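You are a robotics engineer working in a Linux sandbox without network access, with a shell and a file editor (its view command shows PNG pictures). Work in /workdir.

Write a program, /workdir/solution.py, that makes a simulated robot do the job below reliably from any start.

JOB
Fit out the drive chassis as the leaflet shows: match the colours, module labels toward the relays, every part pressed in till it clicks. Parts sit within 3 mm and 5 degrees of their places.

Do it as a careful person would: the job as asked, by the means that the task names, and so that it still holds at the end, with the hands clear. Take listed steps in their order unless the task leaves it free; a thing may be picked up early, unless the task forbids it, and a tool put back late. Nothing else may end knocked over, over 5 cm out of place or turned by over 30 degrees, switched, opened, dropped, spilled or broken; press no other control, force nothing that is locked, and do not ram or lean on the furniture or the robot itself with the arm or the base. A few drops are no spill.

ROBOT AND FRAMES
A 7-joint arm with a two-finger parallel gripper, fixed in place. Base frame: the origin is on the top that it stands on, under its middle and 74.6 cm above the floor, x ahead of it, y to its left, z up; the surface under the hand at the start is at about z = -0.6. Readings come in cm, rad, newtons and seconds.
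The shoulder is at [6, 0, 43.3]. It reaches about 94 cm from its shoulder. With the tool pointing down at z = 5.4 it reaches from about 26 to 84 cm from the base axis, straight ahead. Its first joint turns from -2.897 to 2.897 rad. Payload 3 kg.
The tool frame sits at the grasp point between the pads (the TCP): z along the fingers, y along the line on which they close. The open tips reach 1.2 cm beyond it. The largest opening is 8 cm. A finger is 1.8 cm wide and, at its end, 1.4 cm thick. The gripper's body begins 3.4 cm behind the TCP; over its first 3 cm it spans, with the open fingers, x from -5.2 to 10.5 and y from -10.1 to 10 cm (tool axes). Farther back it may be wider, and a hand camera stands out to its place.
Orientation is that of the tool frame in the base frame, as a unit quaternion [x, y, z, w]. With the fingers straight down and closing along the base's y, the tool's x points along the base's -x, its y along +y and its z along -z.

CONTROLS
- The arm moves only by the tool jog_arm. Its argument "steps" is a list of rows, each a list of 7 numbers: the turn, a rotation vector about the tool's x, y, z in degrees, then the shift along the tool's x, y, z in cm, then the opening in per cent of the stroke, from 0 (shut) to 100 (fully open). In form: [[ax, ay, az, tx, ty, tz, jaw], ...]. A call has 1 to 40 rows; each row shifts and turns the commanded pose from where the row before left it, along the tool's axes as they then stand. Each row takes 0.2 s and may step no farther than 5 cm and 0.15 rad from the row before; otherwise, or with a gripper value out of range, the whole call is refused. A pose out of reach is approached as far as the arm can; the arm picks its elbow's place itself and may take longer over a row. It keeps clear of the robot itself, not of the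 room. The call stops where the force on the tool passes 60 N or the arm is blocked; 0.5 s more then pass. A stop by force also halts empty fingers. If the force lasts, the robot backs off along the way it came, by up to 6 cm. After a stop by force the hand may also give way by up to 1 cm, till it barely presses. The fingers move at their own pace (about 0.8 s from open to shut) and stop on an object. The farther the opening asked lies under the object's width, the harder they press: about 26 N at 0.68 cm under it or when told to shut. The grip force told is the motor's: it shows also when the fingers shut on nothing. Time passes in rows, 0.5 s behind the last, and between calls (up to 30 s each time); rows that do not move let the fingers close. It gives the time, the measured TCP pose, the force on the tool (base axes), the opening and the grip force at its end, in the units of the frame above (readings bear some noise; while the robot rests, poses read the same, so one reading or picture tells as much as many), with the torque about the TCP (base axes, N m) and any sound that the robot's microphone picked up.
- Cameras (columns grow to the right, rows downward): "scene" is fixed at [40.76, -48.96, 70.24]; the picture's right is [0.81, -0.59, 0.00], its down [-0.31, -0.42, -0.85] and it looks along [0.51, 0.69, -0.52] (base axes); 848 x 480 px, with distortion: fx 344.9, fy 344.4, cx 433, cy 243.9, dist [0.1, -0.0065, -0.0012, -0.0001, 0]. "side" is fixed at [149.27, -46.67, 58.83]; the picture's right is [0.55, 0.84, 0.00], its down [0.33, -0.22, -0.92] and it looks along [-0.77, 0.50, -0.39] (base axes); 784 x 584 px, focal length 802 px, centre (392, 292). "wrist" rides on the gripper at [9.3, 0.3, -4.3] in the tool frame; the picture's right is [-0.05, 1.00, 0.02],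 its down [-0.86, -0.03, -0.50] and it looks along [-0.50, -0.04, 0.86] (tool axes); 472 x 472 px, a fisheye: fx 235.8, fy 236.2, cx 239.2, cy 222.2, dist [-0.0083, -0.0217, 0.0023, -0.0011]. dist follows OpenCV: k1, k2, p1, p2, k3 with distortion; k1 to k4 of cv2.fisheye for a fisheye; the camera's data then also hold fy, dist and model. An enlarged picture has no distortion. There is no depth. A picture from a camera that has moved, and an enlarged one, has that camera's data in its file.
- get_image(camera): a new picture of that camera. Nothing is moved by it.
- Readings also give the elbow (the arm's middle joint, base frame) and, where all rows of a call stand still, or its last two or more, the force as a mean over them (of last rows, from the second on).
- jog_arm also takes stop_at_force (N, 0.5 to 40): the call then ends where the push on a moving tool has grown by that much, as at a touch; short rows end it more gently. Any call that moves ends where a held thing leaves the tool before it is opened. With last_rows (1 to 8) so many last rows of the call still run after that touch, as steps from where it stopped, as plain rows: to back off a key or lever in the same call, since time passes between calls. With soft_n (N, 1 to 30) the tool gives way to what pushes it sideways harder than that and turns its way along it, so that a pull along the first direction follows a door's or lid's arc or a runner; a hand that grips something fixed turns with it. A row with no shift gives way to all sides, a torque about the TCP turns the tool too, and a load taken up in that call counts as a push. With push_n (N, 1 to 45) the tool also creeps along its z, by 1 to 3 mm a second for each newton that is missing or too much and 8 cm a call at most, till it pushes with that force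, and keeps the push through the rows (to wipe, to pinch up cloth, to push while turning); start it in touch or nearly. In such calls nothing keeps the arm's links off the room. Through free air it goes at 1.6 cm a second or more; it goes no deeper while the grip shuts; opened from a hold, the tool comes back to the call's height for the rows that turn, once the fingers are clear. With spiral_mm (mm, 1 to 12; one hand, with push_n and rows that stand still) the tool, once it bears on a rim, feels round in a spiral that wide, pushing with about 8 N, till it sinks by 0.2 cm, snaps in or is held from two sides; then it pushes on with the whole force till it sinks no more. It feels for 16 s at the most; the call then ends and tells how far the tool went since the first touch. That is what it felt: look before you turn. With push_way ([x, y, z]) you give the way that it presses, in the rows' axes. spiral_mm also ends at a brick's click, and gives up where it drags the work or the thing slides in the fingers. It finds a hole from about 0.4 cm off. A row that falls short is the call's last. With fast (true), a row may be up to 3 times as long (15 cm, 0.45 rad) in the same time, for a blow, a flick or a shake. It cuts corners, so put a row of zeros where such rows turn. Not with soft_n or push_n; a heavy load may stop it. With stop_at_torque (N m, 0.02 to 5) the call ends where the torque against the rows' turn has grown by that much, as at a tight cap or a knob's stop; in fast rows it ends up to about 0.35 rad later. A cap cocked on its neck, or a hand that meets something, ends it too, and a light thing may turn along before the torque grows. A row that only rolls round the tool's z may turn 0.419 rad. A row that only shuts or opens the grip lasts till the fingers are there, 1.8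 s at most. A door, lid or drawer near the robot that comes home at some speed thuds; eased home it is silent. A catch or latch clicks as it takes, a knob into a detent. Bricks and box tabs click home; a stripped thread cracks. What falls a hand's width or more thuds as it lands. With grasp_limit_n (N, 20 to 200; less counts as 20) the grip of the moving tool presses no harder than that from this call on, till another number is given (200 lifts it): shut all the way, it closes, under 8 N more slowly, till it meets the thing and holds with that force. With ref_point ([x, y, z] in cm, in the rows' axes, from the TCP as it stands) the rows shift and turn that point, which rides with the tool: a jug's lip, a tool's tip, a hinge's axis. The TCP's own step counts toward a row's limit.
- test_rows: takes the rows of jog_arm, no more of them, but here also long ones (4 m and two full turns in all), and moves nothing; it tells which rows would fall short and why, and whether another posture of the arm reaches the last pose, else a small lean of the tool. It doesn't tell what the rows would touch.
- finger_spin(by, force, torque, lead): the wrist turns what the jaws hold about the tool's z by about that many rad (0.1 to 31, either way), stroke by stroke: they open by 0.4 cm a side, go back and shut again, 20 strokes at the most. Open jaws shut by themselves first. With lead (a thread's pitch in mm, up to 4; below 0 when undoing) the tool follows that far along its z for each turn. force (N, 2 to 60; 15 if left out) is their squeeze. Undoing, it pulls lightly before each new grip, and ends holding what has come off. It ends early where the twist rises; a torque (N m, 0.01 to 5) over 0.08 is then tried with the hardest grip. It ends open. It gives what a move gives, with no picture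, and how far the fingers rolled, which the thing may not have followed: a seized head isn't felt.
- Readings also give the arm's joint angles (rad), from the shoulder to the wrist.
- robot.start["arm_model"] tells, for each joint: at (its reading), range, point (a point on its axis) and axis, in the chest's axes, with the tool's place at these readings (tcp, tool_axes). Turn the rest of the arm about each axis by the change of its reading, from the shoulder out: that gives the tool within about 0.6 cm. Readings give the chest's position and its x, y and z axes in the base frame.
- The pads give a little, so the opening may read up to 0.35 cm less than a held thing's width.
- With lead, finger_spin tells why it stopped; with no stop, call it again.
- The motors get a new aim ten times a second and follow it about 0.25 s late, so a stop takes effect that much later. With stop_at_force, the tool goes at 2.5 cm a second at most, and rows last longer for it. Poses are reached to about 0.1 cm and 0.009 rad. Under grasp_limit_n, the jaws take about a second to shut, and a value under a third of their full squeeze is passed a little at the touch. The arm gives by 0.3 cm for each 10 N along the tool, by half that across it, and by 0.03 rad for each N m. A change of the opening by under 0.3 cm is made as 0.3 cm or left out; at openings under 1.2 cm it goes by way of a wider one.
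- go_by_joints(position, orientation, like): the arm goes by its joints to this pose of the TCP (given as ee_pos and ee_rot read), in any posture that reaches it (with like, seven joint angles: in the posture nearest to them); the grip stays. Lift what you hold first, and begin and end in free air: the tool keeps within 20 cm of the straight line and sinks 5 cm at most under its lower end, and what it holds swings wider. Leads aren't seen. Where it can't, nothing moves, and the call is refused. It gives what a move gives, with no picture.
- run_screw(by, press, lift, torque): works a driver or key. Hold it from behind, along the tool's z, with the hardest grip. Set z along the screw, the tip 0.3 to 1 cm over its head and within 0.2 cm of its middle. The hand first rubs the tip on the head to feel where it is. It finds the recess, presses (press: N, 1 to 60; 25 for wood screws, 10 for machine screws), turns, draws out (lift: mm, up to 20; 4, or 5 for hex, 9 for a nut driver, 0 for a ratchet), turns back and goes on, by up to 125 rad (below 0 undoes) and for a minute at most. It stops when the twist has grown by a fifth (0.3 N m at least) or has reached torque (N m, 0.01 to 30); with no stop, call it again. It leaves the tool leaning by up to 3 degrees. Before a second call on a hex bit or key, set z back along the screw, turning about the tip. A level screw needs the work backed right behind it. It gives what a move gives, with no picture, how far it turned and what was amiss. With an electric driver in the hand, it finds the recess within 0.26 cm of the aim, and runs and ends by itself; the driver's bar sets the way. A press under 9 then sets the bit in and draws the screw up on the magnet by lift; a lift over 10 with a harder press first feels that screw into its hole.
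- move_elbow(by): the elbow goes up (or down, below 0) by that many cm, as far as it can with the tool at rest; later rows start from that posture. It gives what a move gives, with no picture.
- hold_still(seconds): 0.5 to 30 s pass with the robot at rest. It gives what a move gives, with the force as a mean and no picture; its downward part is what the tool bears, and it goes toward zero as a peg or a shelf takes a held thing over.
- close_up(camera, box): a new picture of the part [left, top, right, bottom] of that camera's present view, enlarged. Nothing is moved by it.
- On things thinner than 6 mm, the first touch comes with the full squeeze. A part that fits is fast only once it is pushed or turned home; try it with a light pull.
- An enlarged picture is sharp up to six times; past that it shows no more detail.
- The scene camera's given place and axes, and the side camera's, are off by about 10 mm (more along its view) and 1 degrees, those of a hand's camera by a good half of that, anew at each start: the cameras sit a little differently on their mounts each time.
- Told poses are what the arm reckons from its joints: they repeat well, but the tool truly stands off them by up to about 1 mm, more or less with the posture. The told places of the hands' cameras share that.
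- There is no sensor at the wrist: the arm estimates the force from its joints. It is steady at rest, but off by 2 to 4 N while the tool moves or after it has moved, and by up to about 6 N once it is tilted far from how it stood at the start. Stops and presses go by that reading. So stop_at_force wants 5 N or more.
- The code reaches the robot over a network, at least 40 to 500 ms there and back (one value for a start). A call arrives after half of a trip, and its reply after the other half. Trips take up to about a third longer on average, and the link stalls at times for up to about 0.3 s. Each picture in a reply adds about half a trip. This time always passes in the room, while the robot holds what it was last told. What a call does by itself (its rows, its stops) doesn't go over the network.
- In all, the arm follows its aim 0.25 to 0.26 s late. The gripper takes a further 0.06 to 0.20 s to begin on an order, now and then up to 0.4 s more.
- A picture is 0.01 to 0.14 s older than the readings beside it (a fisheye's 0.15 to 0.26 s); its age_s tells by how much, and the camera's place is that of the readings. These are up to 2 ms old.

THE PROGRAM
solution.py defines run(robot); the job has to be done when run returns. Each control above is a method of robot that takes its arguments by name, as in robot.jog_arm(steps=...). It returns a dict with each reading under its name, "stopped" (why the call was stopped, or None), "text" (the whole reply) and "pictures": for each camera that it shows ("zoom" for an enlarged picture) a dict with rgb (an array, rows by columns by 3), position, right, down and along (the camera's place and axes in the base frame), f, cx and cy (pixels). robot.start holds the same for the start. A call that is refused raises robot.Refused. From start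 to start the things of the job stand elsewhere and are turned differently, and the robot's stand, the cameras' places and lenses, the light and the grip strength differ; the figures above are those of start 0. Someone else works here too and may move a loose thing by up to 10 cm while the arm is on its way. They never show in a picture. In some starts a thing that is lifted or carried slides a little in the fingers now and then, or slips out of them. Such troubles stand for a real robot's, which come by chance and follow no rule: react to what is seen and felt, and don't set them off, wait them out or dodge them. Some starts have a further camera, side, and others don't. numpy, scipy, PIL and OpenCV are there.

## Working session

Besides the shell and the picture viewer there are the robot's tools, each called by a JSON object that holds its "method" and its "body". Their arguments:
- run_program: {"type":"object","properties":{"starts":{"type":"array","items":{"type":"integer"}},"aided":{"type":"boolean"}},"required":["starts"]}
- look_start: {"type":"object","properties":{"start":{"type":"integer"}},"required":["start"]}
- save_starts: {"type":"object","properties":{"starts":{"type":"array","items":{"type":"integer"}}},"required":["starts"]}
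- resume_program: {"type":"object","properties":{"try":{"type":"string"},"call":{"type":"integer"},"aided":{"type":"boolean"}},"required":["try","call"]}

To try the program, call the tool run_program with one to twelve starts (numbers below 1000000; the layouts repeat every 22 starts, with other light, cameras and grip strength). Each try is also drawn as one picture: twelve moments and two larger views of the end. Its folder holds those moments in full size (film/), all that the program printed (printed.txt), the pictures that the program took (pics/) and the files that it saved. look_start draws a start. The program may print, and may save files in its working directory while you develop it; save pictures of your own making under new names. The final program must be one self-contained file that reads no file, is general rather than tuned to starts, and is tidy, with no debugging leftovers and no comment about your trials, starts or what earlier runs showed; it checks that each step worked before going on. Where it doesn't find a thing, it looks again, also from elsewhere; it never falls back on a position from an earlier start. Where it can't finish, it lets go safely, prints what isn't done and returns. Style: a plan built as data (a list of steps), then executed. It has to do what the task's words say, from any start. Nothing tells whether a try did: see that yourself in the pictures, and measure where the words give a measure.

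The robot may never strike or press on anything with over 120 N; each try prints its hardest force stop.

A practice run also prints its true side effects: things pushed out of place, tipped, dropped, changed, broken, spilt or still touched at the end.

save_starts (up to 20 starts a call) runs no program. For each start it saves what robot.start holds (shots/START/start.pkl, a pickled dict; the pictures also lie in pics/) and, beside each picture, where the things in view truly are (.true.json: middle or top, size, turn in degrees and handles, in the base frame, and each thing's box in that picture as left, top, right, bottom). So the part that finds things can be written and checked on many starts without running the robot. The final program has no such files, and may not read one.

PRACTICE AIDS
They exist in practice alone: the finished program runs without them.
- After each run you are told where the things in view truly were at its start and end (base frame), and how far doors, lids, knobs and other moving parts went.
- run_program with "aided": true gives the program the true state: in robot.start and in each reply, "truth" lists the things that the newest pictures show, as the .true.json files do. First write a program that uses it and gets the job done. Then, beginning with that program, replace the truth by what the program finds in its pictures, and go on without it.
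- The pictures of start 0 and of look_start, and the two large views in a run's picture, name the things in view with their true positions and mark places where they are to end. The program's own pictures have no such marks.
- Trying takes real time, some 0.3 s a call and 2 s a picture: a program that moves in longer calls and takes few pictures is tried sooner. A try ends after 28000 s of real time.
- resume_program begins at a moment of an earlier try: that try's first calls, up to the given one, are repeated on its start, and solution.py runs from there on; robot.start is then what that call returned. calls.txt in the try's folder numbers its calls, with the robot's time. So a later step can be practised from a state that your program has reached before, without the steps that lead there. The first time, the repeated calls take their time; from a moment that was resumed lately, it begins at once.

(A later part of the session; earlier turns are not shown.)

```bash
cd /workdir/dev && ls -la . src && cat build.py && cat src/10_geometry.py src/20_shapes.py
```

```text
.:
total 520
drwxr-xr-x 3 agent agent   4096 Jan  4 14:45 .
drwxr-xr-x 7 agent agent   4096 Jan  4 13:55 ..
-rw-r--r-- 1 agent agent    256 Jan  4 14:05 D_007_start1.npy
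-rw-r--r-- 1 agent agent    256 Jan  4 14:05 D_007_start5.npy
-rw-r--r-- 1 agent agent   3163 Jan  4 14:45 S.py
-rw-r--r-- 1 agent agent   2831 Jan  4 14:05 ba.py
-rw-r--r-- 1 agent agent    331 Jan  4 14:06 build.py
-rw-r--r-- 1 agent agent 318205 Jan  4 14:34 cols.pkl
-rw-r--r-- 1 agent agent   1028 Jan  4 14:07 geo0.py
-rw-r--r-- 1 agent agent   4102 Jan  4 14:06 geo1.py
-rw-r--r-- 1 agent agent   5170 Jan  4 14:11 geo2.py
-rw-r--r-- 1 agent agent   1502 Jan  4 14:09 geo3.py
-rw-r--r-- 1 agent agent    906 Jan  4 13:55 mont.py
-rw-r--r-- 1 agent agent  76752 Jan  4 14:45 sol.py
drwxr-xr-x 2 agent agent   4096 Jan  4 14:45 src
-rw-r--r-- 1 agent agent    652 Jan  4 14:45 t1.py
-rw-r--r-- 1 agent agent    659 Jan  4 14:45 t10.py
-rw-r--r-- 1 agent agent    913 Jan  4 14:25 t2.py
-rw-r--r-- 1 agent agent    273 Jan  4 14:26 t3.py
-rw-r--r-- 1 agent agent    745 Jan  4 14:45 t4.py
-rw-r--r-- 1 agent agent   1964 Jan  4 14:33 t5.py
-rw-r--r-- 1 agent agent    977 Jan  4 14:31 t6.py
-rw-r--r-- 1 agent agent   1082 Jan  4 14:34 t7.py
-rw-r--r-- 1 agent agent   1214 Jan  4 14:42 t8.py
-rw-r--r-- 1 agent agent    913 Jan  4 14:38 t9.py
-rw-r--r-- 1 agent agent    327 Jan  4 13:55 truth.py
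-rw-r--r-- 1 agent agent   1296 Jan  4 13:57 x1.py
-rw-r--r-- 1 agent agent   1953 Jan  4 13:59 x2.py
-rw-r--r-- 1 agent agent    857 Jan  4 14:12 x3.py
-rw-r--r-- 1 agent agent   1774 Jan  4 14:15 x4.py
-rw-r--r-- 1 agent agent   3152 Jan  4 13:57 x_base.py
-rw-r--r-- 1 agent agent   2346 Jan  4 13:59 x_kin.py

src:
total 100
drwxr-xr-x 2 agent agent  4096 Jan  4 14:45 .
drwxr-xr-x 3 agent agent  4096 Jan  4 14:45 ..
-rw-r--r-- 1 agent agent 10028 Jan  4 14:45 10_geometry.py
-rw-r--r-- 1 agent agent  5977 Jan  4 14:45 20_shapes.py
-rw-r--r-- 1 agent agent  6299 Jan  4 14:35 30_view.py
-rw-r--r-- 1 agent agent 11433 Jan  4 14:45 40_arm.py
-rw-r--r-- 1 agent agent  8137 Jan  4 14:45 50_fixtures.py
-rw-r--r-- 1 agent agent  6359 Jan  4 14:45 60_parts.py
-rw-r--r-- 1 agent agent 14516 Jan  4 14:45 70_scene.py
-rw-r--r-- 1 agent agent 13123 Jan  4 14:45 80_planning.py
-rw-r--r-- 1 agent agent   880 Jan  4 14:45 90_job.py
import glob,sys
def source(): return ''.join(open(f).read() for f in sorted(glob.glob('/workdir/dev/src/*.py'))).rstrip()+'\n'
if __name__=='__main__':
    s=source(); open('/workdir/dev/sol.py','w').write(s)
    for extra in sys.argv[1:]: s+='\n\n'+open('/workdir/dev/'+extra).read()
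    open('/workdir/solution.py','w').write(s)
"""Fits out the drive chassis: modules, terminal plugs, relays, fuses and the clock battery.

Everything is found with the wrist camera, by fitting box models to the edges in its pictures.
Lengths are in cm, poses are 4 x 4 matrices in the base frame.
"""
import itertools
from dataclasses import dataclass, replace
from functools import cache, partial

import cv2
import numpy as np
from scipy.optimize import least_squares
from scipy.sparse import csr_matrix
from scipy.spatial.transform import Rotation

X, Y, Z = np.eye(3)
DEG = np.pi / 180


# ---------------------------------------------------------------- geometry

def unit(v):
    return v / (np.linalg.norm(v, axis=-1, keepdims=True) + 1e-12)


def dot(a, b):
    return np.einsum("...i,...i->...", a, b)


def turn(vector):
    return Rotation.from_rotvec(vector).as_matrix()


def turn_vector(matrix):
    return Rotation.from_matrix(matrix).as_rotvec()


def pose(rotation=np.eye(3), at=(0, 0, 0)):
    batch = np.broadcast_shapes(np.shape(rotation)[:-2], np.shape(at)[:-1])
    T = np.zeros(batch + (4, 4))
    T[..., :3, :3], T[..., :3, 3], T[..., 3, 3] = rotation, at, 1
    return T


def inverse(T):
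    return np.linalg.inv(T)


def shifted(T, by):
    return pose(at=by) @ T


def apply(T, points):
    return np.asarray(points) @ T[:3, :3].T + T[:3, 3]


def heading(angle):
    return np.array([np.cos(angle), np.sin(angle), 0.0])


def with_up(up, yaws):
    """Orientations in which the part's direction up points up, turned by these degrees."""
    side = unit(np.cross(Y if abs(up[1]) < 0.9 else Z, up))
    return turn(np.outer(yaws, Z) * DEG) @ np.array([side, np.cross(up, side), up])


def gap(A, B):
    """Distance and angle in degrees between two poses."""
    return (np.linalg.norm(A[:3, 3] - B[:3, 3]),
            np.linalg.norm(turn_vector(A[:3, :3].T @ B[:3, :3])) / DEG)


class Boxes:
    """A set of solid boxes, each with a pose and half sizes."""

    def __init__(self, poses=(), halves=()):
        self.poses = np.reshape(poses, (-1, 4, 4))
        self.halves = np.reshape(halves, (-1, 3))

    def __add__(self, other):
        return Boxes(np.r_[self.poses, other.poses], np.r_[self.halves, other.halves])

    def __getitem__(self, chosen):
        return Boxes(self.poses[chosen], self.halves[chosen])

    def moved(self, T):
        return Boxes(T @ self.poses, self.halves)

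    def grown(self, by):
        return Boxes(self.poses, np.maximum(self.halves + by, 0.01))

    def reach(self, way):
        """How far each box reaches in this direction."""
        return self.poses[:, :3, 3] @ way + dot(np.abs(way @ self.poses[:, :3, :3]), self.halves)

    def distances(self, points):
        """Signed distance of each point from each box, as boxes by points."""
        local = (points[None] - self.poses[:, None, :3, 3]) @ self.poses[:, :3, :3]
        over = np.abs(local) - self.halves[:, None]
        outside = np.maximum(over, 0)
        return np.sqrt(dot(outside, outside)) + np.minimum(over.max(-1), 0)

    def near(self, point, radius):
        return self[self.distances(np.array([point]))[:, 0] < radius]

    def clearance(self, poses, halves, enough=3.0):
        """How far other boxes stay from these, by their separating axes; at most enough."""
        batch = poses.shape[:-2]
        poses, halves = poses.reshape(-1, 4, 4), np.broadcast_to(halves, batch + (3,)).reshape(-1, 3)
        room = np.full(len(poses), enough)
        reach = dot(np.abs(poses[:, :3, :3]), halves[:, None]) + enough
        for T, half in zip(self.poses, self.halves):
            apart = poses[:, :3, 3] - T[:3, 3]
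            close = np.flatnonzero((np.abs(apart) < reach + np.abs(T[:3, :3]) @ half).all(1) & (room > -0.5))
            if not len(close):
                continue
            R, t, size = T[:3, :3].T @ poses[close, :3, :3], apart[close] @ T[:3, :3], halves[close]
            A, i, j = np.abs(R), [1, 2, 0], [2, 0, 1]
            own = np.abs(t) - half - dot(A, size[:, None])
            other = np.abs((t[:, None] @ R)[:, 0]) - size - half @ A
            crossed = (np.abs(t[:, j, None] * R[:, i] - t[:, i, None] * R[:, j])
                       - half[i, None] * A[:, j] - half[j, None] * A[:, i]
                       - size[:, None, i] * A[:, :, j] - size[:, None, j] * A[:, :, i])
            crossed = np.where(A < 0.995, crossed / np.sqrt(np.maximum(1 - A ** 2, 1e-3)), -np.inf)
            room[close] = np.minimum(room[close], np.c_[own, other, crossed.reshape(-1, 9)].max(1))
        return room.reshape(batch)

    def first_hit(self, eye, rays):
        """Where each ray first enters a box, in multiples of its length."""
        hit = np.full(len(rays), np.inf)
        ways = unit(rays)
        for T, half in zip(self.poses, self.halves):
            to_box = T[:3, 3] - eye
            slack = to_box @ to_box - half @ half
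            aimed = np.flatnonzero(ways @ to_box > (np.sqrt(slack) if slack > 0 else -np.inf))
            if len(aimed):
                pace = 1 / (T[:3, :3].T @ rays[aimed].T + 1e-12)
                middle, spread = (to_box @ T[:3, :3])[:, None] * pace, half[:, None] * np.abs(pace)
                enter, leave = (middle - spread).max(0), (middle + spread).min(0)
                hit[aimed] = np.minimum(hit[aimed], np.where((enter < leave) & (enter > 0), enter, np.inf))
        return hit


class Shape:
    """A rigid model: solids, points along its edges and painted points on its faces.

    Extents are given at full size, as (low, high) or as a width about zero.
    """

    def __init__(self, scale, spacing):
        self.scale, self.spacing = scale, spacing
        self.solids = Boxes()
        self.lines = []
        self.skin = np.zeros((0, 6))
        self.paint = np.zeros(0, "U8")

    def bounds(self, *extents):
        spans = [(-e / 2, e / 2) if np.isscalar(e) else sorted(e) for e in extents]
        return self.scale * np.array(spans, float).T

    def line(self, a, b, normal, other, bevel=0.0, outline_only=False, fine=False):
        count = int(np.linalg.norm(b - a) / self.scale / self.spacing + 0.77) or 1
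        for t in (np.arange(count) + 0.8) / (count + 0.6):
            self.lines.append([*(a + t * (b - a)), *unit(b - a), *normal, *other, bevel, outline_only, fine])

    def solid(self, x, y, z):
        low, high = self.bounds(x, y, z)
        self.solids += Boxes(pose(at=(low + high) / 2), (high - low) / 2)
        return (low + high) / 2, (high - low) / 2

    def coat(self, points, normals, paint):
        self.skin = np.r_[self.skin, np.c_[points, np.broadcast_to(normals, np.shape(points))]]
        self.paint = np.r_[self.paint, [paint] * len(points)]

    def box(self, x, y, z, paint="", bevel=0.0, joined=()):
        """A solid box. Faces whose normals are listed in joined have no edges of their own."""
        middle, half = self.solid(x, y, z)
        faces = [n for n in (X, -X, Y, -Y, Z, -Z) if not any(n @ j > 0.5 for j in joined)]
        for n, m in itertools.combinations(faces, 2):
            if n @ m == 0:
                corner, along = middle + (n + m) * half, np.cross(n, m) * (half - bevel)
                self.line(corner - along, corner + along, n, m, bevel)
        for n in faces if paint else ():
            counts = np.where(n, 1, np.ceil(half / self.spacing / 1.5)).astype(int)
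            grid = np.array(list(itertools.product(*[(2 * np.arange(c) + 1) / c - 1 for c in counts])))
            self.coat(middle + (grid + n) * half, n, paint)

    def patch(self, x, y, z, normal=Z, paint=""):
        """A rectangle on a face: a label, or the mouth of a hole."""
        low, high = self.bounds(x, y, z)
        middle, half = (low + high) / 2, (high - low) / 2
        fine = np.median(half) < 0.15
        for n in (X, -X, Y, -Y, Z, -Z):
            if n @ normal == 0:
                along = np.cross(n, normal) * half
                self.line(middle + n * half - along, middle + n * half + along, normal, normal, fine=fine)
        self.paint[(np.abs(self.skin[:, :3] - middle) < half + 0.05).all(1)] = paint

    def ring(self, x, y, z, radius, normal=Z, height=0.0, paint=""):
        """A circular edge; with a height, also the wall of the drum behind it."""
        for angle in np.arange(24) * 15 * DEG:
            out, along = heading(angle), heading(angle + np.pi / 2)
            at = self.scale * (np.array([x, y, z]) + radius * out)
            self.lines.append([*at, *along, *normal, *out, 0, False, False])
            if height:
                wall = -self.scale * height * normal
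                self.line(at, at + wall, heading(angle - 7.5 * DEG), heading(angle + 7.5 * DEG), 0, True)
                self.coat(at + np.outer((0.15, 0.5, 0.85), wall), out, paint)

    def done(self):
        self.lines = np.array(self.lines)
        self.fine = self.lines[:, 14] > 0
        centres = self.solids.poses[:, :3, 3]
        self.low, self.high = (centres - self.solids.halves).min(0), (centres + self.solids.halves).max(0)
        return self

    def edges_from(self, eye, chosen=slice(None)):
        """Edge points as seen from eye (in the shape's frame), their directions and weights."""
        lines = self.lines[chosen]
        at, along, n, m = lines[:, 0:3], lines[:, 3:6], lines[:, 6:9], lines[:, 9:12]
        bevel, outline_only = lines[:, 12], lines[:, 13] > 0
        sight = unit(eye - at)
        front, back = np.maximum(dot(n, sight), dot(m, sight)), np.minimum(dot(n, sight), dot(m, sight))
        across = unit(np.cross(along, sight))
        across *= np.sign(dot(across, n + m))[:, None]
        bulge = np.where((back < 0)[:, None], across, unit(n + m))
        facing = np.where(outline_only, front > 0, np.clip(front / 0.2, 0, 1))
        weight = facing * np.where(back < 0, 1, np.where(outline_only, 0, np.where(bevel > 0.02, 0.3, 1)))
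        return at + bevel[:, None] * (bulge - n - m), along, weight


def span(middle, width):
    return middle - width / 2, middle + width / 2


def level(at):
    return at, at


# ---------------------------------------------------------------- the things of the job

BOARD_TOP, TRAY_TOP = 1.6, 2.0
MODULE_X, MODULE_Y = (-8.4, -2.8, 2.8, 8.4), 3.6
RELAY_X, FUSE_X, BATTERY_X, FRONT_Y = (-9.0, -4.8, -0.6), (3.2, 6.2), 9.6, -4.8
PLUG_ON_MODULE = (0, 1.3, 3.65)
SHOULDERS = {"module": 2.2, "plug": 0.55, "relay": 1.3, "fuse": 0.6}
MODULE_LABELS = [(x, -0.9, 3.4) for x in MODULE_X]
FUSE_LABELS = [(x, -7.3, 2.2) for x in FUSE_X]
LABELS = MODULE_LABELS + FUSE_LABELS + [(x, -7.3, 2.0) for x in RELAY_X] + [(BATTERY_X, -7.3, 2.4)]
FUSE_SLOTS = [(x, 7.0, 0.52, 2.53) for x in (-1.0, 3.5)]
TRAY_SLOTS = {
    "module tray": [(x, y, 1.12, 3.73) for x in (-4.2, 4.2) for y in (-5.4, 7.0)],
    "plug tray": [(x, y, 1.12, 2.53) for x, y in ((-6, -9), (0, -9), (6, -9), (0, -1.2))]
    + [(x, y, 1.52, 2.13) for x, y in ((-6, -1.2), (6, -1.2), (-6, 7))] + FUSE_SLOTS,
}
LEAFLET_FACE = pose(turn(X * 60 * DEG), (0, 0, 0.5))
ROBOT_STAND = Boxes(pose(at=[(-4, 0, 3), (3, 0, 30)]), [(19.5, 22.5, 7.5), (10, 12, 22)])


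def chassis_shape(scale):
    shape = Shape(scale, 0.4)
    shape.solid(24, 17.6, (0, 1.4))
    shape.box(23, 16.6, (1.4, BOARD_TOP), joined=[-Z])
    for x, y, width in LABELS:
        shape.patch(span(x, width), span(y, 1.12), level(BOARD_TOP))
    for x in MODULE_X:
        shape.box(span(x, 2.2), span(MODULE_Y, 6.56), (BOARD_TOP, 2.6), joined=[-Z, Y, -Y])
        shape.patch(span(x, 1.26), span(MODULE_Y + 0.8, 3.84), level(2.6))
        for end in (-1, 1):
            lip, wall, back = MODULE_Y + end * np.array([2.6, 3.28, 3.6])
            shape.box(span(x, 3.32), (wall, back), (BOARD_TOP, 4.55), joined=[-Z, Z, -end * Y])
            for side in (-1, 1):
                shape.box(span(x + side * 1.51, 0.3), (lip, wall), (BOARD_TOP, 4.55),
                          joined=[-Z, Z, end * Y, -side * X])
    sockets = [(x, 2.4, 3.0, 1.66, 2.26, 2.48) for x in RELAY_X] + [(x, 1.4, 3.4, 0.65, 2.65, 2.68) for x in FUSE_X]
    for x, width, length, hole_width, hole_length, top in sockets:
        shape.box(span(x, width), span(FRONT_Y, length), (BOARD_TOP, top), joined=[-Z])
        shape.patch(span(x, hole_width), span(FRONT_Y, hole_length), level(top))
    shape.solid(span(BATTERY_X, 2.2), span(FRONT_Y, 2.2), (BOARD_TOP, 2.72))
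    for radius in (0.91, 1.23):
        shape.ring(BATTERY_X, FRONT_Y, 2.72, radius)
    return shape.done()


def tray_shape(scale, name):
    shape = Shape(scale, 0.4)
    shape.box(20, 26, (0, TRAY_TOP), joined=[-Z])
    for x, y, width, length in TRAY_SLOTS[name]:
        shape.patch(span(x, width), span(y, length), level(TRAY_TOP))
    return shape.done()


def leaflet_shape():
    shape = Shape(1.0, 1.0)
    corners = apply(LEAFLET_FACE, [(-21, 0, 0), (21, 0, 0), (21, 30, 0), (-21, 30, 0)])
    for a, b in zip(corners, np.roll(corners, 1, 0)):
        shape.line(a, b, LEAFLET_FACE[:3, 2], LEAFLET_FACE[:3, 2])
    shape.solids = Boxes(LEAFLET_FACE @ pose(at=(0, 15, -0.3)), (21, 15.3, 0.3))
    shape.solid(42, (0, 19.3), (0, 0.4))
    for height in (5, 10, 15, 20):
        shape.solid(30, (0.6 * height, 19.3), (0, height))
    return shape.done()


def part_shape(scale, kind):
    """Parts stand with z up, their thin side along x and a module's label toward -y."""
    shape = Shape(scale, 0.3 if kind == "module" else 0.15)

    def foot(width, y, low, high, paint):
        shape.box(width, y, (low + 0.18, high), paint, joined=[Z])
        shape.box(width - 0.2, (y[0] + 0.1, y[1] - 0.1), (low, low + 0.18), paint, joined=[Z])

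    if kind == "module":
        shape.box(2.6, 6.4, (-2.2, 2.2), "body", 0.13, joined=[Z])
        shape.box(2.6, (-3.2, -0.6), (2.2, 3.1), "body", 0.13, joined=[-Z, Y])
        shape.box(2.6, (-0.6, 3.2), (2.2, 3.1), "body", joined=[-Z, -Y])
        foot(1.0, (-1.0, 2.6), -3.1, -2.2, "metal")
        shape.patch(1.26, span(1.3, 2.66), level(3.1), paint="mixed")
        shape.patch(2.1, (-2.7, -1.3), level(3.1), paint="mixed")
        shape.patch(2.1, level(-3.2), (0.75, 2.13), -Y, "mixed")
        for side, vent in itertools.product((-1, 1), range(-3, 4)):
            shape.patch(level(side * 1.31), span(0.6 * vent - 0.09, 0.22), (-1.0, 1.2), side * X, "mixed")
    elif kind == "plug":
        shape.box(1.6, 3.2, (-0.55, 1.35), "body", 0.12)
        foot(1.0, (-1.2, 1.2), -1.35, -0.55, "black")
    elif kind == "relay":
        shape.box(2.1, 2.7, (-0.7, 2.08), "body", 0.13, joined=[-Z])
        shape.box(2.2, 2.8, (-1.3, -0.7), "black", 0.1)
        foot(1.4, (-1.0, 1.0), -2.1, -1.3, "metal")
        shape.patch(0.82, 0.82, level(2.11), paint="mixed")
    elif kind == "fuse":
        shape.box(0.9, 2.9, (-0.6, 1.2), "body", 0.1, joined=[Z])
        shape.box(1.2, 3.0, (1.2, 1.6), "body", 0.1)
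        foot(0.4, (-1.2, 1.2), -1.6, -0.6, "metal")
    else:
        for x, y in ((1.25, 1.25), (1.68, 0.6), (0.6, 1.68)):
            shape.solid(x, y, (-1.6, 1.7))
        shape.ring(0, 0, 1.54, 0.84, Z, 3.08, "body")
        shape.ring(0, 0, -1.54, 0.84, -Z)
        shape.ring(0, 0, 1.7, 0.28)
        for end in (Z, -Z):
            shape.coat(scale * (1.6 * end + 0.45 * np.array([X, -X, Y, -Y])), end, "metal")
    return shape.done()


@cache
def hand_boxes(opening):
    """Fingertips, the fingers' shanks, the body, then what stands out of it; in the tool frame."""
    hand, inner = Shape(1.0, 1.0), opening / 2
    for x, y, z in ((1.8, (0, 1.4), (-0.7, 1.2)), (1.9, (0.7, 2.0), (-1.5, -0.7)), (2.1, (1.1, 2.6), (-3.4, -1.5))):
        for side in (-1, 1):
            hand.solid(x, side * (inner + np.array(y)), z)
    hand.solid(4.2, 20.2, (-5.5, -3.4))
    hand.solid(5.8, 20.2, (-12.5, -5.5))
    hand.solid((-5.25, -2.9), 3.1, (-8.0, -4.4))
    hand.solid(8.8, 8.8, (-27, -10.5))
    hand.solid((0, 9), (-9, 0), (-16, -11))
    camera = Boxes([pose(turn(Y * -34 * DEG), (9.25, 0, -6.4)), pose(turn(Y * -25 * DEG), (5.7, 0, -8.1))],
                   [(1.2, 1.25, 1.2), (3.3, 0.6, 0.6)])
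    return hand.solids + camera
```

```bash
cd /workdir/dev && cat src/30_view.py src/40_arm.py
```

```text
# ---------------------------------------------------------------- pictures and edge fitting

class View:
    """A wrist picture with its lens and the camera's pose."""

    def __init__(self, picture):
        self.rgb = np.ascontiguousarray(picture["rgb"])
        self.size = np.array(self.rgb.shape[1::-1])
        self.focal = np.array([picture["f"], picture.get("fy", picture["f"])])
        self.centre = np.array([picture["cx"], picture["cy"]]) - 0.5
        self.fisheye = picture["dist"] if picture.get("model") == "fisheye" else None
        axes = np.column_stack([picture["right"], picture["down"], picture["along"]])
        self.told = pose(Rotation.from_matrix(axes).as_matrix(), picture["position"])
        self.camera = self.told
        self.hand = Boxes()

    @property
    def eye(self):
        return self.camera[:3, 3]

    def bent(self, angle):
        return angle * np.polyval([*self.fisheye[::-1], 1], angle ** 2)

    def project(self, points):
        c = (points - self.eye) @ self.camera[:3, :3]
        if self.fisheye is None:
            factor = 1 / np.maximum(c[..., 2], 1e-3)
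        else:
            radius = np.hypot(c[..., 0], c[..., 1]) + 1e-9
            factor = self.bent(np.minimum(np.arctan2(radius, c[..., 2]), 1.3)) / radius
        return c[..., :2] * factor[..., None] * self.focal + self.centre

    def rays(self, pixels):
        flat = (pixels - self.centre) / self.focal
        if self.fisheye is not None:
            radius, angles = np.linalg.norm(flat, axis=-1, keepdims=True) + 1e-9, np.linspace(0, 1.3, 99)
            flat = flat * np.tan(np.interp(radius, self.bent(angles), angles)) / radius
        return unit(flat @ self.camera[:3, :2].T + self.camera[:3, 2])

    def shows(self, pixels, margin=1.0):
        off = pixels - self.size / 2 + 0.5
        if self.fisheye is not None:
            return np.linalg.norm(off, axis=-1) < 0.47 * self.size.min() - margin
        return (np.abs(off) < self.size / 2 - margin).all(-1)

    def resolution(self, point):
        """Pixels to the centimetre at that point."""
        return self.focal[0] / np.linalg.norm(point - self.eye)


def sample(image, pixels):
    """The image's values at these pixels, interpolated."""
    flat = pixels.reshape(-1, 2)
    grid = np.zeros((len(flat) // 1024 + 1, 1024, 2), np.float32)
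    grid.reshape(-1, 2)[:len(flat)] = flat
    values = cv2.remap(image, grid, None, cv2.INTER_LINEAR, borderMode=cv2.BORDER_REPLICATE)
    return values.reshape((-1,) + image.shape[2:])[:len(flat)].reshape(pixels.shape[:-1] + image.shape[2:])


@dataclass
class EdgeMatch:
    """Model edge points paired with the planes of sight through the picture's edges."""
    view: View
    index: np.ndarray
    points: np.ndarray
    planes: np.ndarray
    weight: np.ndarray
    strength: np.ndarray

    def misfit(self, T):
        return dot(apply(T, self.points) - self.view.eye, self.planes)


def match_edges(shape, T, view, screens, reach):
    """Searches across each visible edge of the shape, up to reach cm, for an edge in the picture."""
    points, along, weight = shape.edges_from(apply(inverse(T), view.eye))
    world = apply(T, points)
    pixels = view.project(world)
    tangents = view.project(apply(T, points + 0.05 * along)) - pixels
    resolution = view.resolution(T[:3, 3])
    width = int(np.clip(reach * resolution, 2, 40)) + 2
    index = np.flatnonzero((weight > 0) & ~(shape.fine & (reach > 0.2)) & view.shows(pixels, width / 2 + 1)
                           & (np.linalg.norm(tangents, axis=1) > 0.015 * resolution))
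    screens = screens + view.hand + shape.solids.grown(-0.06).moved(T)
    index = index[screens.first_hit(view.eye, world[index] - view.eye) > 1]
    pixels, tangents = pixels[index], unit(tangents[index])
    normals = tangents[:, ::-1] * (1, -1)

    steps = np.arange(-width - 1, width + 2)
    probes = pixels[:, None] + steps[:, None] * normals[:, None]
    image = view.rgb.astype(np.float32)
    profile = sum(sample(image, probes + t * tangents[:, None]) for t in (-3, -1, 1, 3)) / 4
    slope = np.linalg.norm(profile[:, 2:] - profile[:, :-2], axis=2)
    left, mid, right = slope[:, :-2], slope[:, 1:-1], slope[:, 2:]
    merit = np.sqrt(mid) * (mid >= left) * (mid > right) * np.exp(-(steps[2:-2] / width) ** 2)
    best = merit.argmax(1)
    left, mid, right = (a[np.arange(len(best)), best] for a in (left, mid, right))
    offset = steps[2:-2][best] + np.clip(0.5 * (right - left) / (2 * mid - left - right + 1e-6), -0.5, 0.5)
    found = pixels + offset[:, None] * normals
    planes = unit(np.cross(view.rays(found - tangents), view.rays(found + tangents)))
    strength = np.clip((mid - 5) / 15, 0, 1) * (merit.max(1, initial=0) > 0)
    return EdgeMatch(view, index, points[index], planes, weight[index], strength)


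def robust(misfit, tolerance):
    return 1 / (1 + (misfit / tolerance) ** 2) ** 2


def nudged(T, step):
    """The pose turned about its own origin by step[:3] and shifted by step[3:6]."""
    return pose(turn(step[:3]) @ T[:3, :3], T[:3, 3] + step[3:6])


FREE = np.array([1, 1, 1, 0.3, 0.3, 0.3])
LEVEL = np.array([1e7, 1e7, 1, 0.3, 0.3, 0.3])


def fit_pose(shape, T, views, screens, reaches=(0.4, 0.25, 0.15, 0.1, 0.07), stiffness=FREE):
    """Moves the shape onto the pictures' edges. Gives its pose and the share of its edges that agree."""
    first, matches = T, []
    for reach in reaches:
        matches = [match_edges(shape, T, view, screens, reach) for view in views]
        points, planes = (np.concatenate([getattr(m, key) for m in matches]) for key in ("points", "planes"))
        trust = np.concatenate([m.weight * m.strength for m in matches])
        for _ in range(3):
            misfit = np.concatenate([m.misfit(T) for m in matches])
            J = np.c_[np.cross(points @ T[:3, :3].T, planes), planes]
            weighted = J.T * trust * robust(misfit, 0.7 * reach)
            drift = np.r_[turn_vector(T[:3, :3] @ first[:3, :3].T), T[:3, 3] - first[:3, 3]]
            T = nudged(T, -np.linalg.solve(weighted @ J + np.diag(stiffness), weighted @ misfit + stiffness * drift))
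    agree = sum((m.weight * m.strength)[np.abs(m.misfit(T)) < 0.8 * reaches[-1]].sum() for m in matches)
    return T, agree / (sum(m.weight.sum() for m in matches) + 3)


# ---------------------------------------------------------------- the arm

class Setback(Exception):
    """A step didn't go as planned; the scene has to be looked at again."""


class Kinematics:
    """Forward and inverse kinematics, for many postures at a time."""

    def __init__(self, start):
        model = start["arm_model"]
        chest = pose(np.array(start["chest axes"]).T, start["chest position"])
        self.zero = np.array(model["at"])
        self.low, self.high = np.array(model["range"]).T
        self.points = apply(chest, model["point"])
        self.axes = unit(np.array(model["axis"]) @ chest[:3, :3].T)
        self.tool = chest @ pose(np.array(model["tool_axes"]).T, model["tcp"])
        self.shoulder = self.points[1]

    def forward(self, q):
        """Tool poses, and a point on each joint's axis and its direction."""
        T, points, axes = pose(at=np.zeros((len(q), 3))), [], []
        for point, axis, angle in zip(self.points, self.axes, (q - self.zero).T):
            points.append(T[:, :3, :3] @ point + T[:, :3, 3])
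            axes.append(T[:, :3, :3] @ axis)
            K, angle = np.cross(np.eye(3), axis), angle[:, None, None]
            R = np.eye(3) + np.sin(angle) * K + (1 - np.cos(angle)) * (K @ K)
            T = T @ pose(R, point - R @ point)
        return T @ self.tool, np.stack(points, 1), np.stack(axes, 1)

    def jacobian(self, q):
        T, points, axes = self.forward(q)
        return T, np.concatenate([np.cross(axes, T[:, None, :3, 3] - points) / 30, axes], 2).transpose(0, 2, 1)

    def crowding(self, q):
        """How far each joint is into the last 0.6 rad of its range, with a sign."""
        return np.maximum(q - self.high + 0.6, 0) + np.minimum(q - self.low - 0.6, 0)

    def solve(self, targets, q, easing=14):
        """Postures for the targets, from the seeds q, and which of them reach."""
        q = np.array(np.broadcast_to(q, (len(targets), 7)))
        low, high = self.low + 0.1, self.high - 0.1
        low[3] = 0.62
        for step in range(easing + 10):
            T, J = self.jacobian(q)
            error = np.c_[(targets[:, :3, 3] - T[:, :3, 3]) / 30,
                          turn_vector(targets[:, :3, :3] @ T[:, :3, :3].transpose(0, 2, 1))]
            ease = -(q * (0, 0, 0.35, 0, 0.08, 0, 0) + self.crowding(q))[..., None] * (step < easing)
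            Jt = J.transpose(0, 2, 1)
            damping = np.eye(6) * (3e-3 if step < easing else 5e-4)
            change = (Jt @ np.linalg.solve(J @ Jt + damping, error[..., None] - J @ ease) + ease)[..., 0]
            q = np.clip(q + change / np.maximum(1, np.abs(change).max(1, keepdims=True) / 0.6), low, high)
        return q, np.linalg.norm(error, axis=1) < 3e-3

    def strain(self, q):
        """A cost for postures that are twisted, near a joint's end or nearly singular."""
        weakest = np.linalg.svd(self.jacobian(q)[1], compute_uv=False)[:, -1]
        return (0.6 * np.abs(q[:, 2]) + 0.3 * np.abs(q[:, 4]) + 5 * (self.crowding(q) ** 2).sum(1)
                + 8 * np.maximum(0.22 - weakest, 0))

    def seeds(self, targets):
        """Six postures to start from for each target."""
        way = targets[:, :3, 3] - 15 * targets[:, :3, 2] - self.shoulder
        wrists = [(0, 0.4), (0, -2.2), (1.3, -0.8), (1.3, -2.8), (-1.3, 1.2), (-1.3, -1.2)]
        q = np.array([[(0, 0.5, 0, 2.0, roll, 0.8, spin) for roll, spin in wrists]] * len(targets))
        q[:, :, 0] = np.arctan2(way[:, 1], way[:, 0])[:, None]
        return q

    def link_room(self, q, obstacles):
        """How far the elbow, forearm and wrist stay from the obstacles."""
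        _, points, axes = self.forward(q)
        elbow, wrist, along, across = points[:, 3], points[:, 5], axes[:, 4], axes[:, 5]
        balls = [(elbow, 9.0), (wrist, 5.5), (wrist + 7.5 * across, 6.0), (wrist + 8 * across - 8 * along, 4.5),
                 (wrist + 5 * across - 16 * along, 5.0), (wrist - 23 * along, 6.5), (wrist - 32 * along, 7.0)]
        return np.min([obstacles.distances(at).min(0) - radius for at, radius in balls], axis=0)

    def postures(self, targets, obstacles, near=None):
        """The easiest posture for each target and its cost, infinite where there is none."""
        seeds = self.seeds(targets)
        count = seeds.shape[1]
        q, reached = self.solve(np.repeat(targets, count, 0), seeds.reshape(-1, 7))
        cost = self.strain(q) + (0 if near is None else 0.05 * np.abs(q - near).sum(1))
        cost = np.where(reached & (self.link_room(q, obstacles) > 1.0), cost, np.inf).reshape(-1, count)
        return q.reshape(-1, count, 7)[np.arange(len(cost)), cost.argmin(1)], cost.min(1)


def room_for(boxes, tools, obstacles, enough=3.0):
    """The clearance of each box that rides on the tool, for each of the tool's poses."""
    return obstacles.clearance(tools[..., None, :, :] @ boxes.poses, boxes.halves, enough)


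class Arm:
    """Moves the robot and takes its wrist pictures."""

    STROKE = 8.0

    def __init__(self, robot):
        self.robot = robot
        self.model = Kinematics(robot.start)
        self.opening = self.STROKE
        self.load = Boxes()
        self.clicks = 0
        self.read(robot.start)
        self.aim = self.tool
        self.lens = View(robot.start["pictures"]["wrist"])
        self.told_mount = inverse(self.tool) @ self.lens.told
        self.mount_error = np.eye(4)

    @property
    def mount(self):
        return self.told_mount @ self.mount_error

    def read(self, reply):
        self.tool = pose(Rotation.from_quat(reply["ee_rot"]).as_matrix(), reply["ee_pos"])
        self.joints = np.array(reply["joint angles"])
        self.width = reply["grip_width"]
        self.force = np.array(reply["force"])

    def command(self, name, goal, **arguments):
        """Sends a moving call. Gives why it was stopped, if it was."""
        try:
            reply = getattr(self.robot, name)(**arguments)
        except self.robot.Refused as refusal:
            raise Setback(f"a move was refused: {refusal}") from None
        self.read(reply)
        self.clicks += "click" in reply["text"]
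        self.aim = self.tool if reply["stopped"] or goal is None else goal
        return reply["stopped"]

    def jog(self, goal, pace=1.5, **options):
        """A straight move of the commanded pose, at pace cm a row."""
        spin, way = turn_vector(self.aim[:3, :3].T @ goal[:3, :3]), goal[:3, 3] - self.aim[:3, 3]
        count = min(40, int(max(np.linalg.norm(way) / pace, np.linalg.norm(spin) / 0.1)) + 1)
        rows = [[*(spin / count / DEG), *(way / count @ self.aim[:3, :3] @ turn(spin * i / count)),
                 100 * self.opening / self.STROKE] for i in range(count)]
        return self.command("jog_arm", goal, steps=np.array(rows).tolist(), **options)

    def grip(self, opening):
        self.opening = float(np.clip(opening, 0, self.STROKE))
        self.jog(self.aim)

    def settle(self):
        self.command("hold_still", self.aim, seconds=0.5)

    def route(self, goal, q, obstacles):
        """Postures that lead to q clear of the obstacles, or None."""
        riders = hand_boxes(max(self.width, self.opening)) + self.load

        def room(postures):
            tools = self.model.forward(postures)[0]
            return np.minimum(room_for(riders, tools, obstacles).min(1), self.model.link_room(postures, obstacles))

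        ends = np.array([self.joints, q])
        at_ends = room(ends)

        def clear(a, b):
            postures = np.linspace(a, b, int(np.abs(a - b).max() / 0.025) + 2)
            from_ends = np.abs(postures[:, None] - ends).max(2)
            return (room(postures) > np.minimum(1.5, (at_ends - 0.15 + 2 * from_ends).min(1))).all()

        def raised(T, posture, height, outward):
            away = unit((T[:3, 3] - self.model.shoulder) * (1, 1, 0))
            found, reached = self.model.solve(shifted(T, Z * max(0, height - T[2, 3]) + outward * away)[None], posture, 3)
            return found[0] if reached[0] else posture

        if clear(*ends):
            return [q]
        top = max(self.tool[2, 3], goal[2, 3])
        for rise, outward in ((2, 0), (6, 0), (11, 0), (11, 8), (18, 5), (26, 5), (36, 5), (36, -6)):
            first, last = raised(self.tool, self.joints, top + rise, outward), raised(goal, q, top + rise, outward)
            middle = (first + last) / 2
            middle = raised(self.model.forward(middle[None])[0][0], middle, top + rise, outward)
            for stops in ([last], [first], [first, last], [first, middle, last]):
                if all(clear(a, b) for a, b in zip([self.joints] + stops, stops + [q])):
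                    return stops + [q]
        return None

    def travel(self, goal, obstacles, q=None):
        """Goes by the joints to the goal. Tells whether there was a way."""
        if q is None:
            found, cost = self.model.postures(goal[None], obstacles, self.joints)
            if np.isinf(cost[0]) or room_for(hand_boxes(self.width) + self.load, goal, obstacles).min() < 1.0:
                return False
            q = found[0]
        stops = self.route(goal, q, obstacles)
        for posture in stops or ():
            self.swing(posture, goal if posture is q else None)
        return stops is not None

    def swing(self, q, goal=None):
        """A move by the joints, in legs short enough for the arm to take the direct way."""
        start = self.joints
        legs = int(np.abs(q - start).max() / 1.5) + 1
        postures = np.linspace(start, q, legs + 1)[1:]
        tools = self.model.forward(postures)[0]
        if goal is not None:
            tools[-1] = goal
        for T, posture in zip(tools, postures):
            why = self.command("go_by_joints", T, position=T[:3, 3].tolist(), like=posture.tolist(),
                               orientation=Rotation.from_matrix(T[:3, :3]).as_quat().tolist())
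            if why:
                raise Setback(why)

    def develop(self, picture):
        view = View(picture)
        view.camera = view.told @ self.mount_error
        view.hand = hand_boxes(self.width)[:7].moved(self.tool).grown(0.1)
        return view

    def wide_view(self):
        return self.develop(self.robot.get_image(camera="wrist")["pictures"]["wrist"])

    def close_view(self, point, radius):
        """An enlarged picture of what lies within the radius of the point."""
        lens = self.lens
        lens.camera = self.tool @ self.mount
        half = max(30, lens.focal[0] * np.arctan2(radius, np.linalg.norm(point - lens.eye)))
        half = min(half, 0.55 * lens.focal[0])
        off = lens.project(point) - lens.centre
        while np.linalg.norm(np.abs(off) + half) > 0.92 * lens.focal[0]:
            off *= 0.95
        box = np.clip([lens.centre + off - half, lens.centre + off + half], 0, lens.size)
        reply = self.robot.close_up(camera="wrist", box=[int(v) for v in box.ravel()])
        return self.develop(reply["pictures"]["zoom"])

    def facing_down(self, point, yaw=0.0, pitch=0.0, roll=0.0):
        """Tool axes over the point; at zero degrees the camera is on the robot's side."""
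        inward = turn(Z * yaw * DEG) @ unit((self.model.shoulder - point) * (1, 1, 0))
        return np.column_stack([inward, np.cross(inward, Z), -Z]) @ turn(X * roll * DEG) @ turn(Y * pitch * DEG)

    def with_camera_at(self, eye, axes):
        return pose(axes, eye - axes @ self.mount[:3, 3])
```

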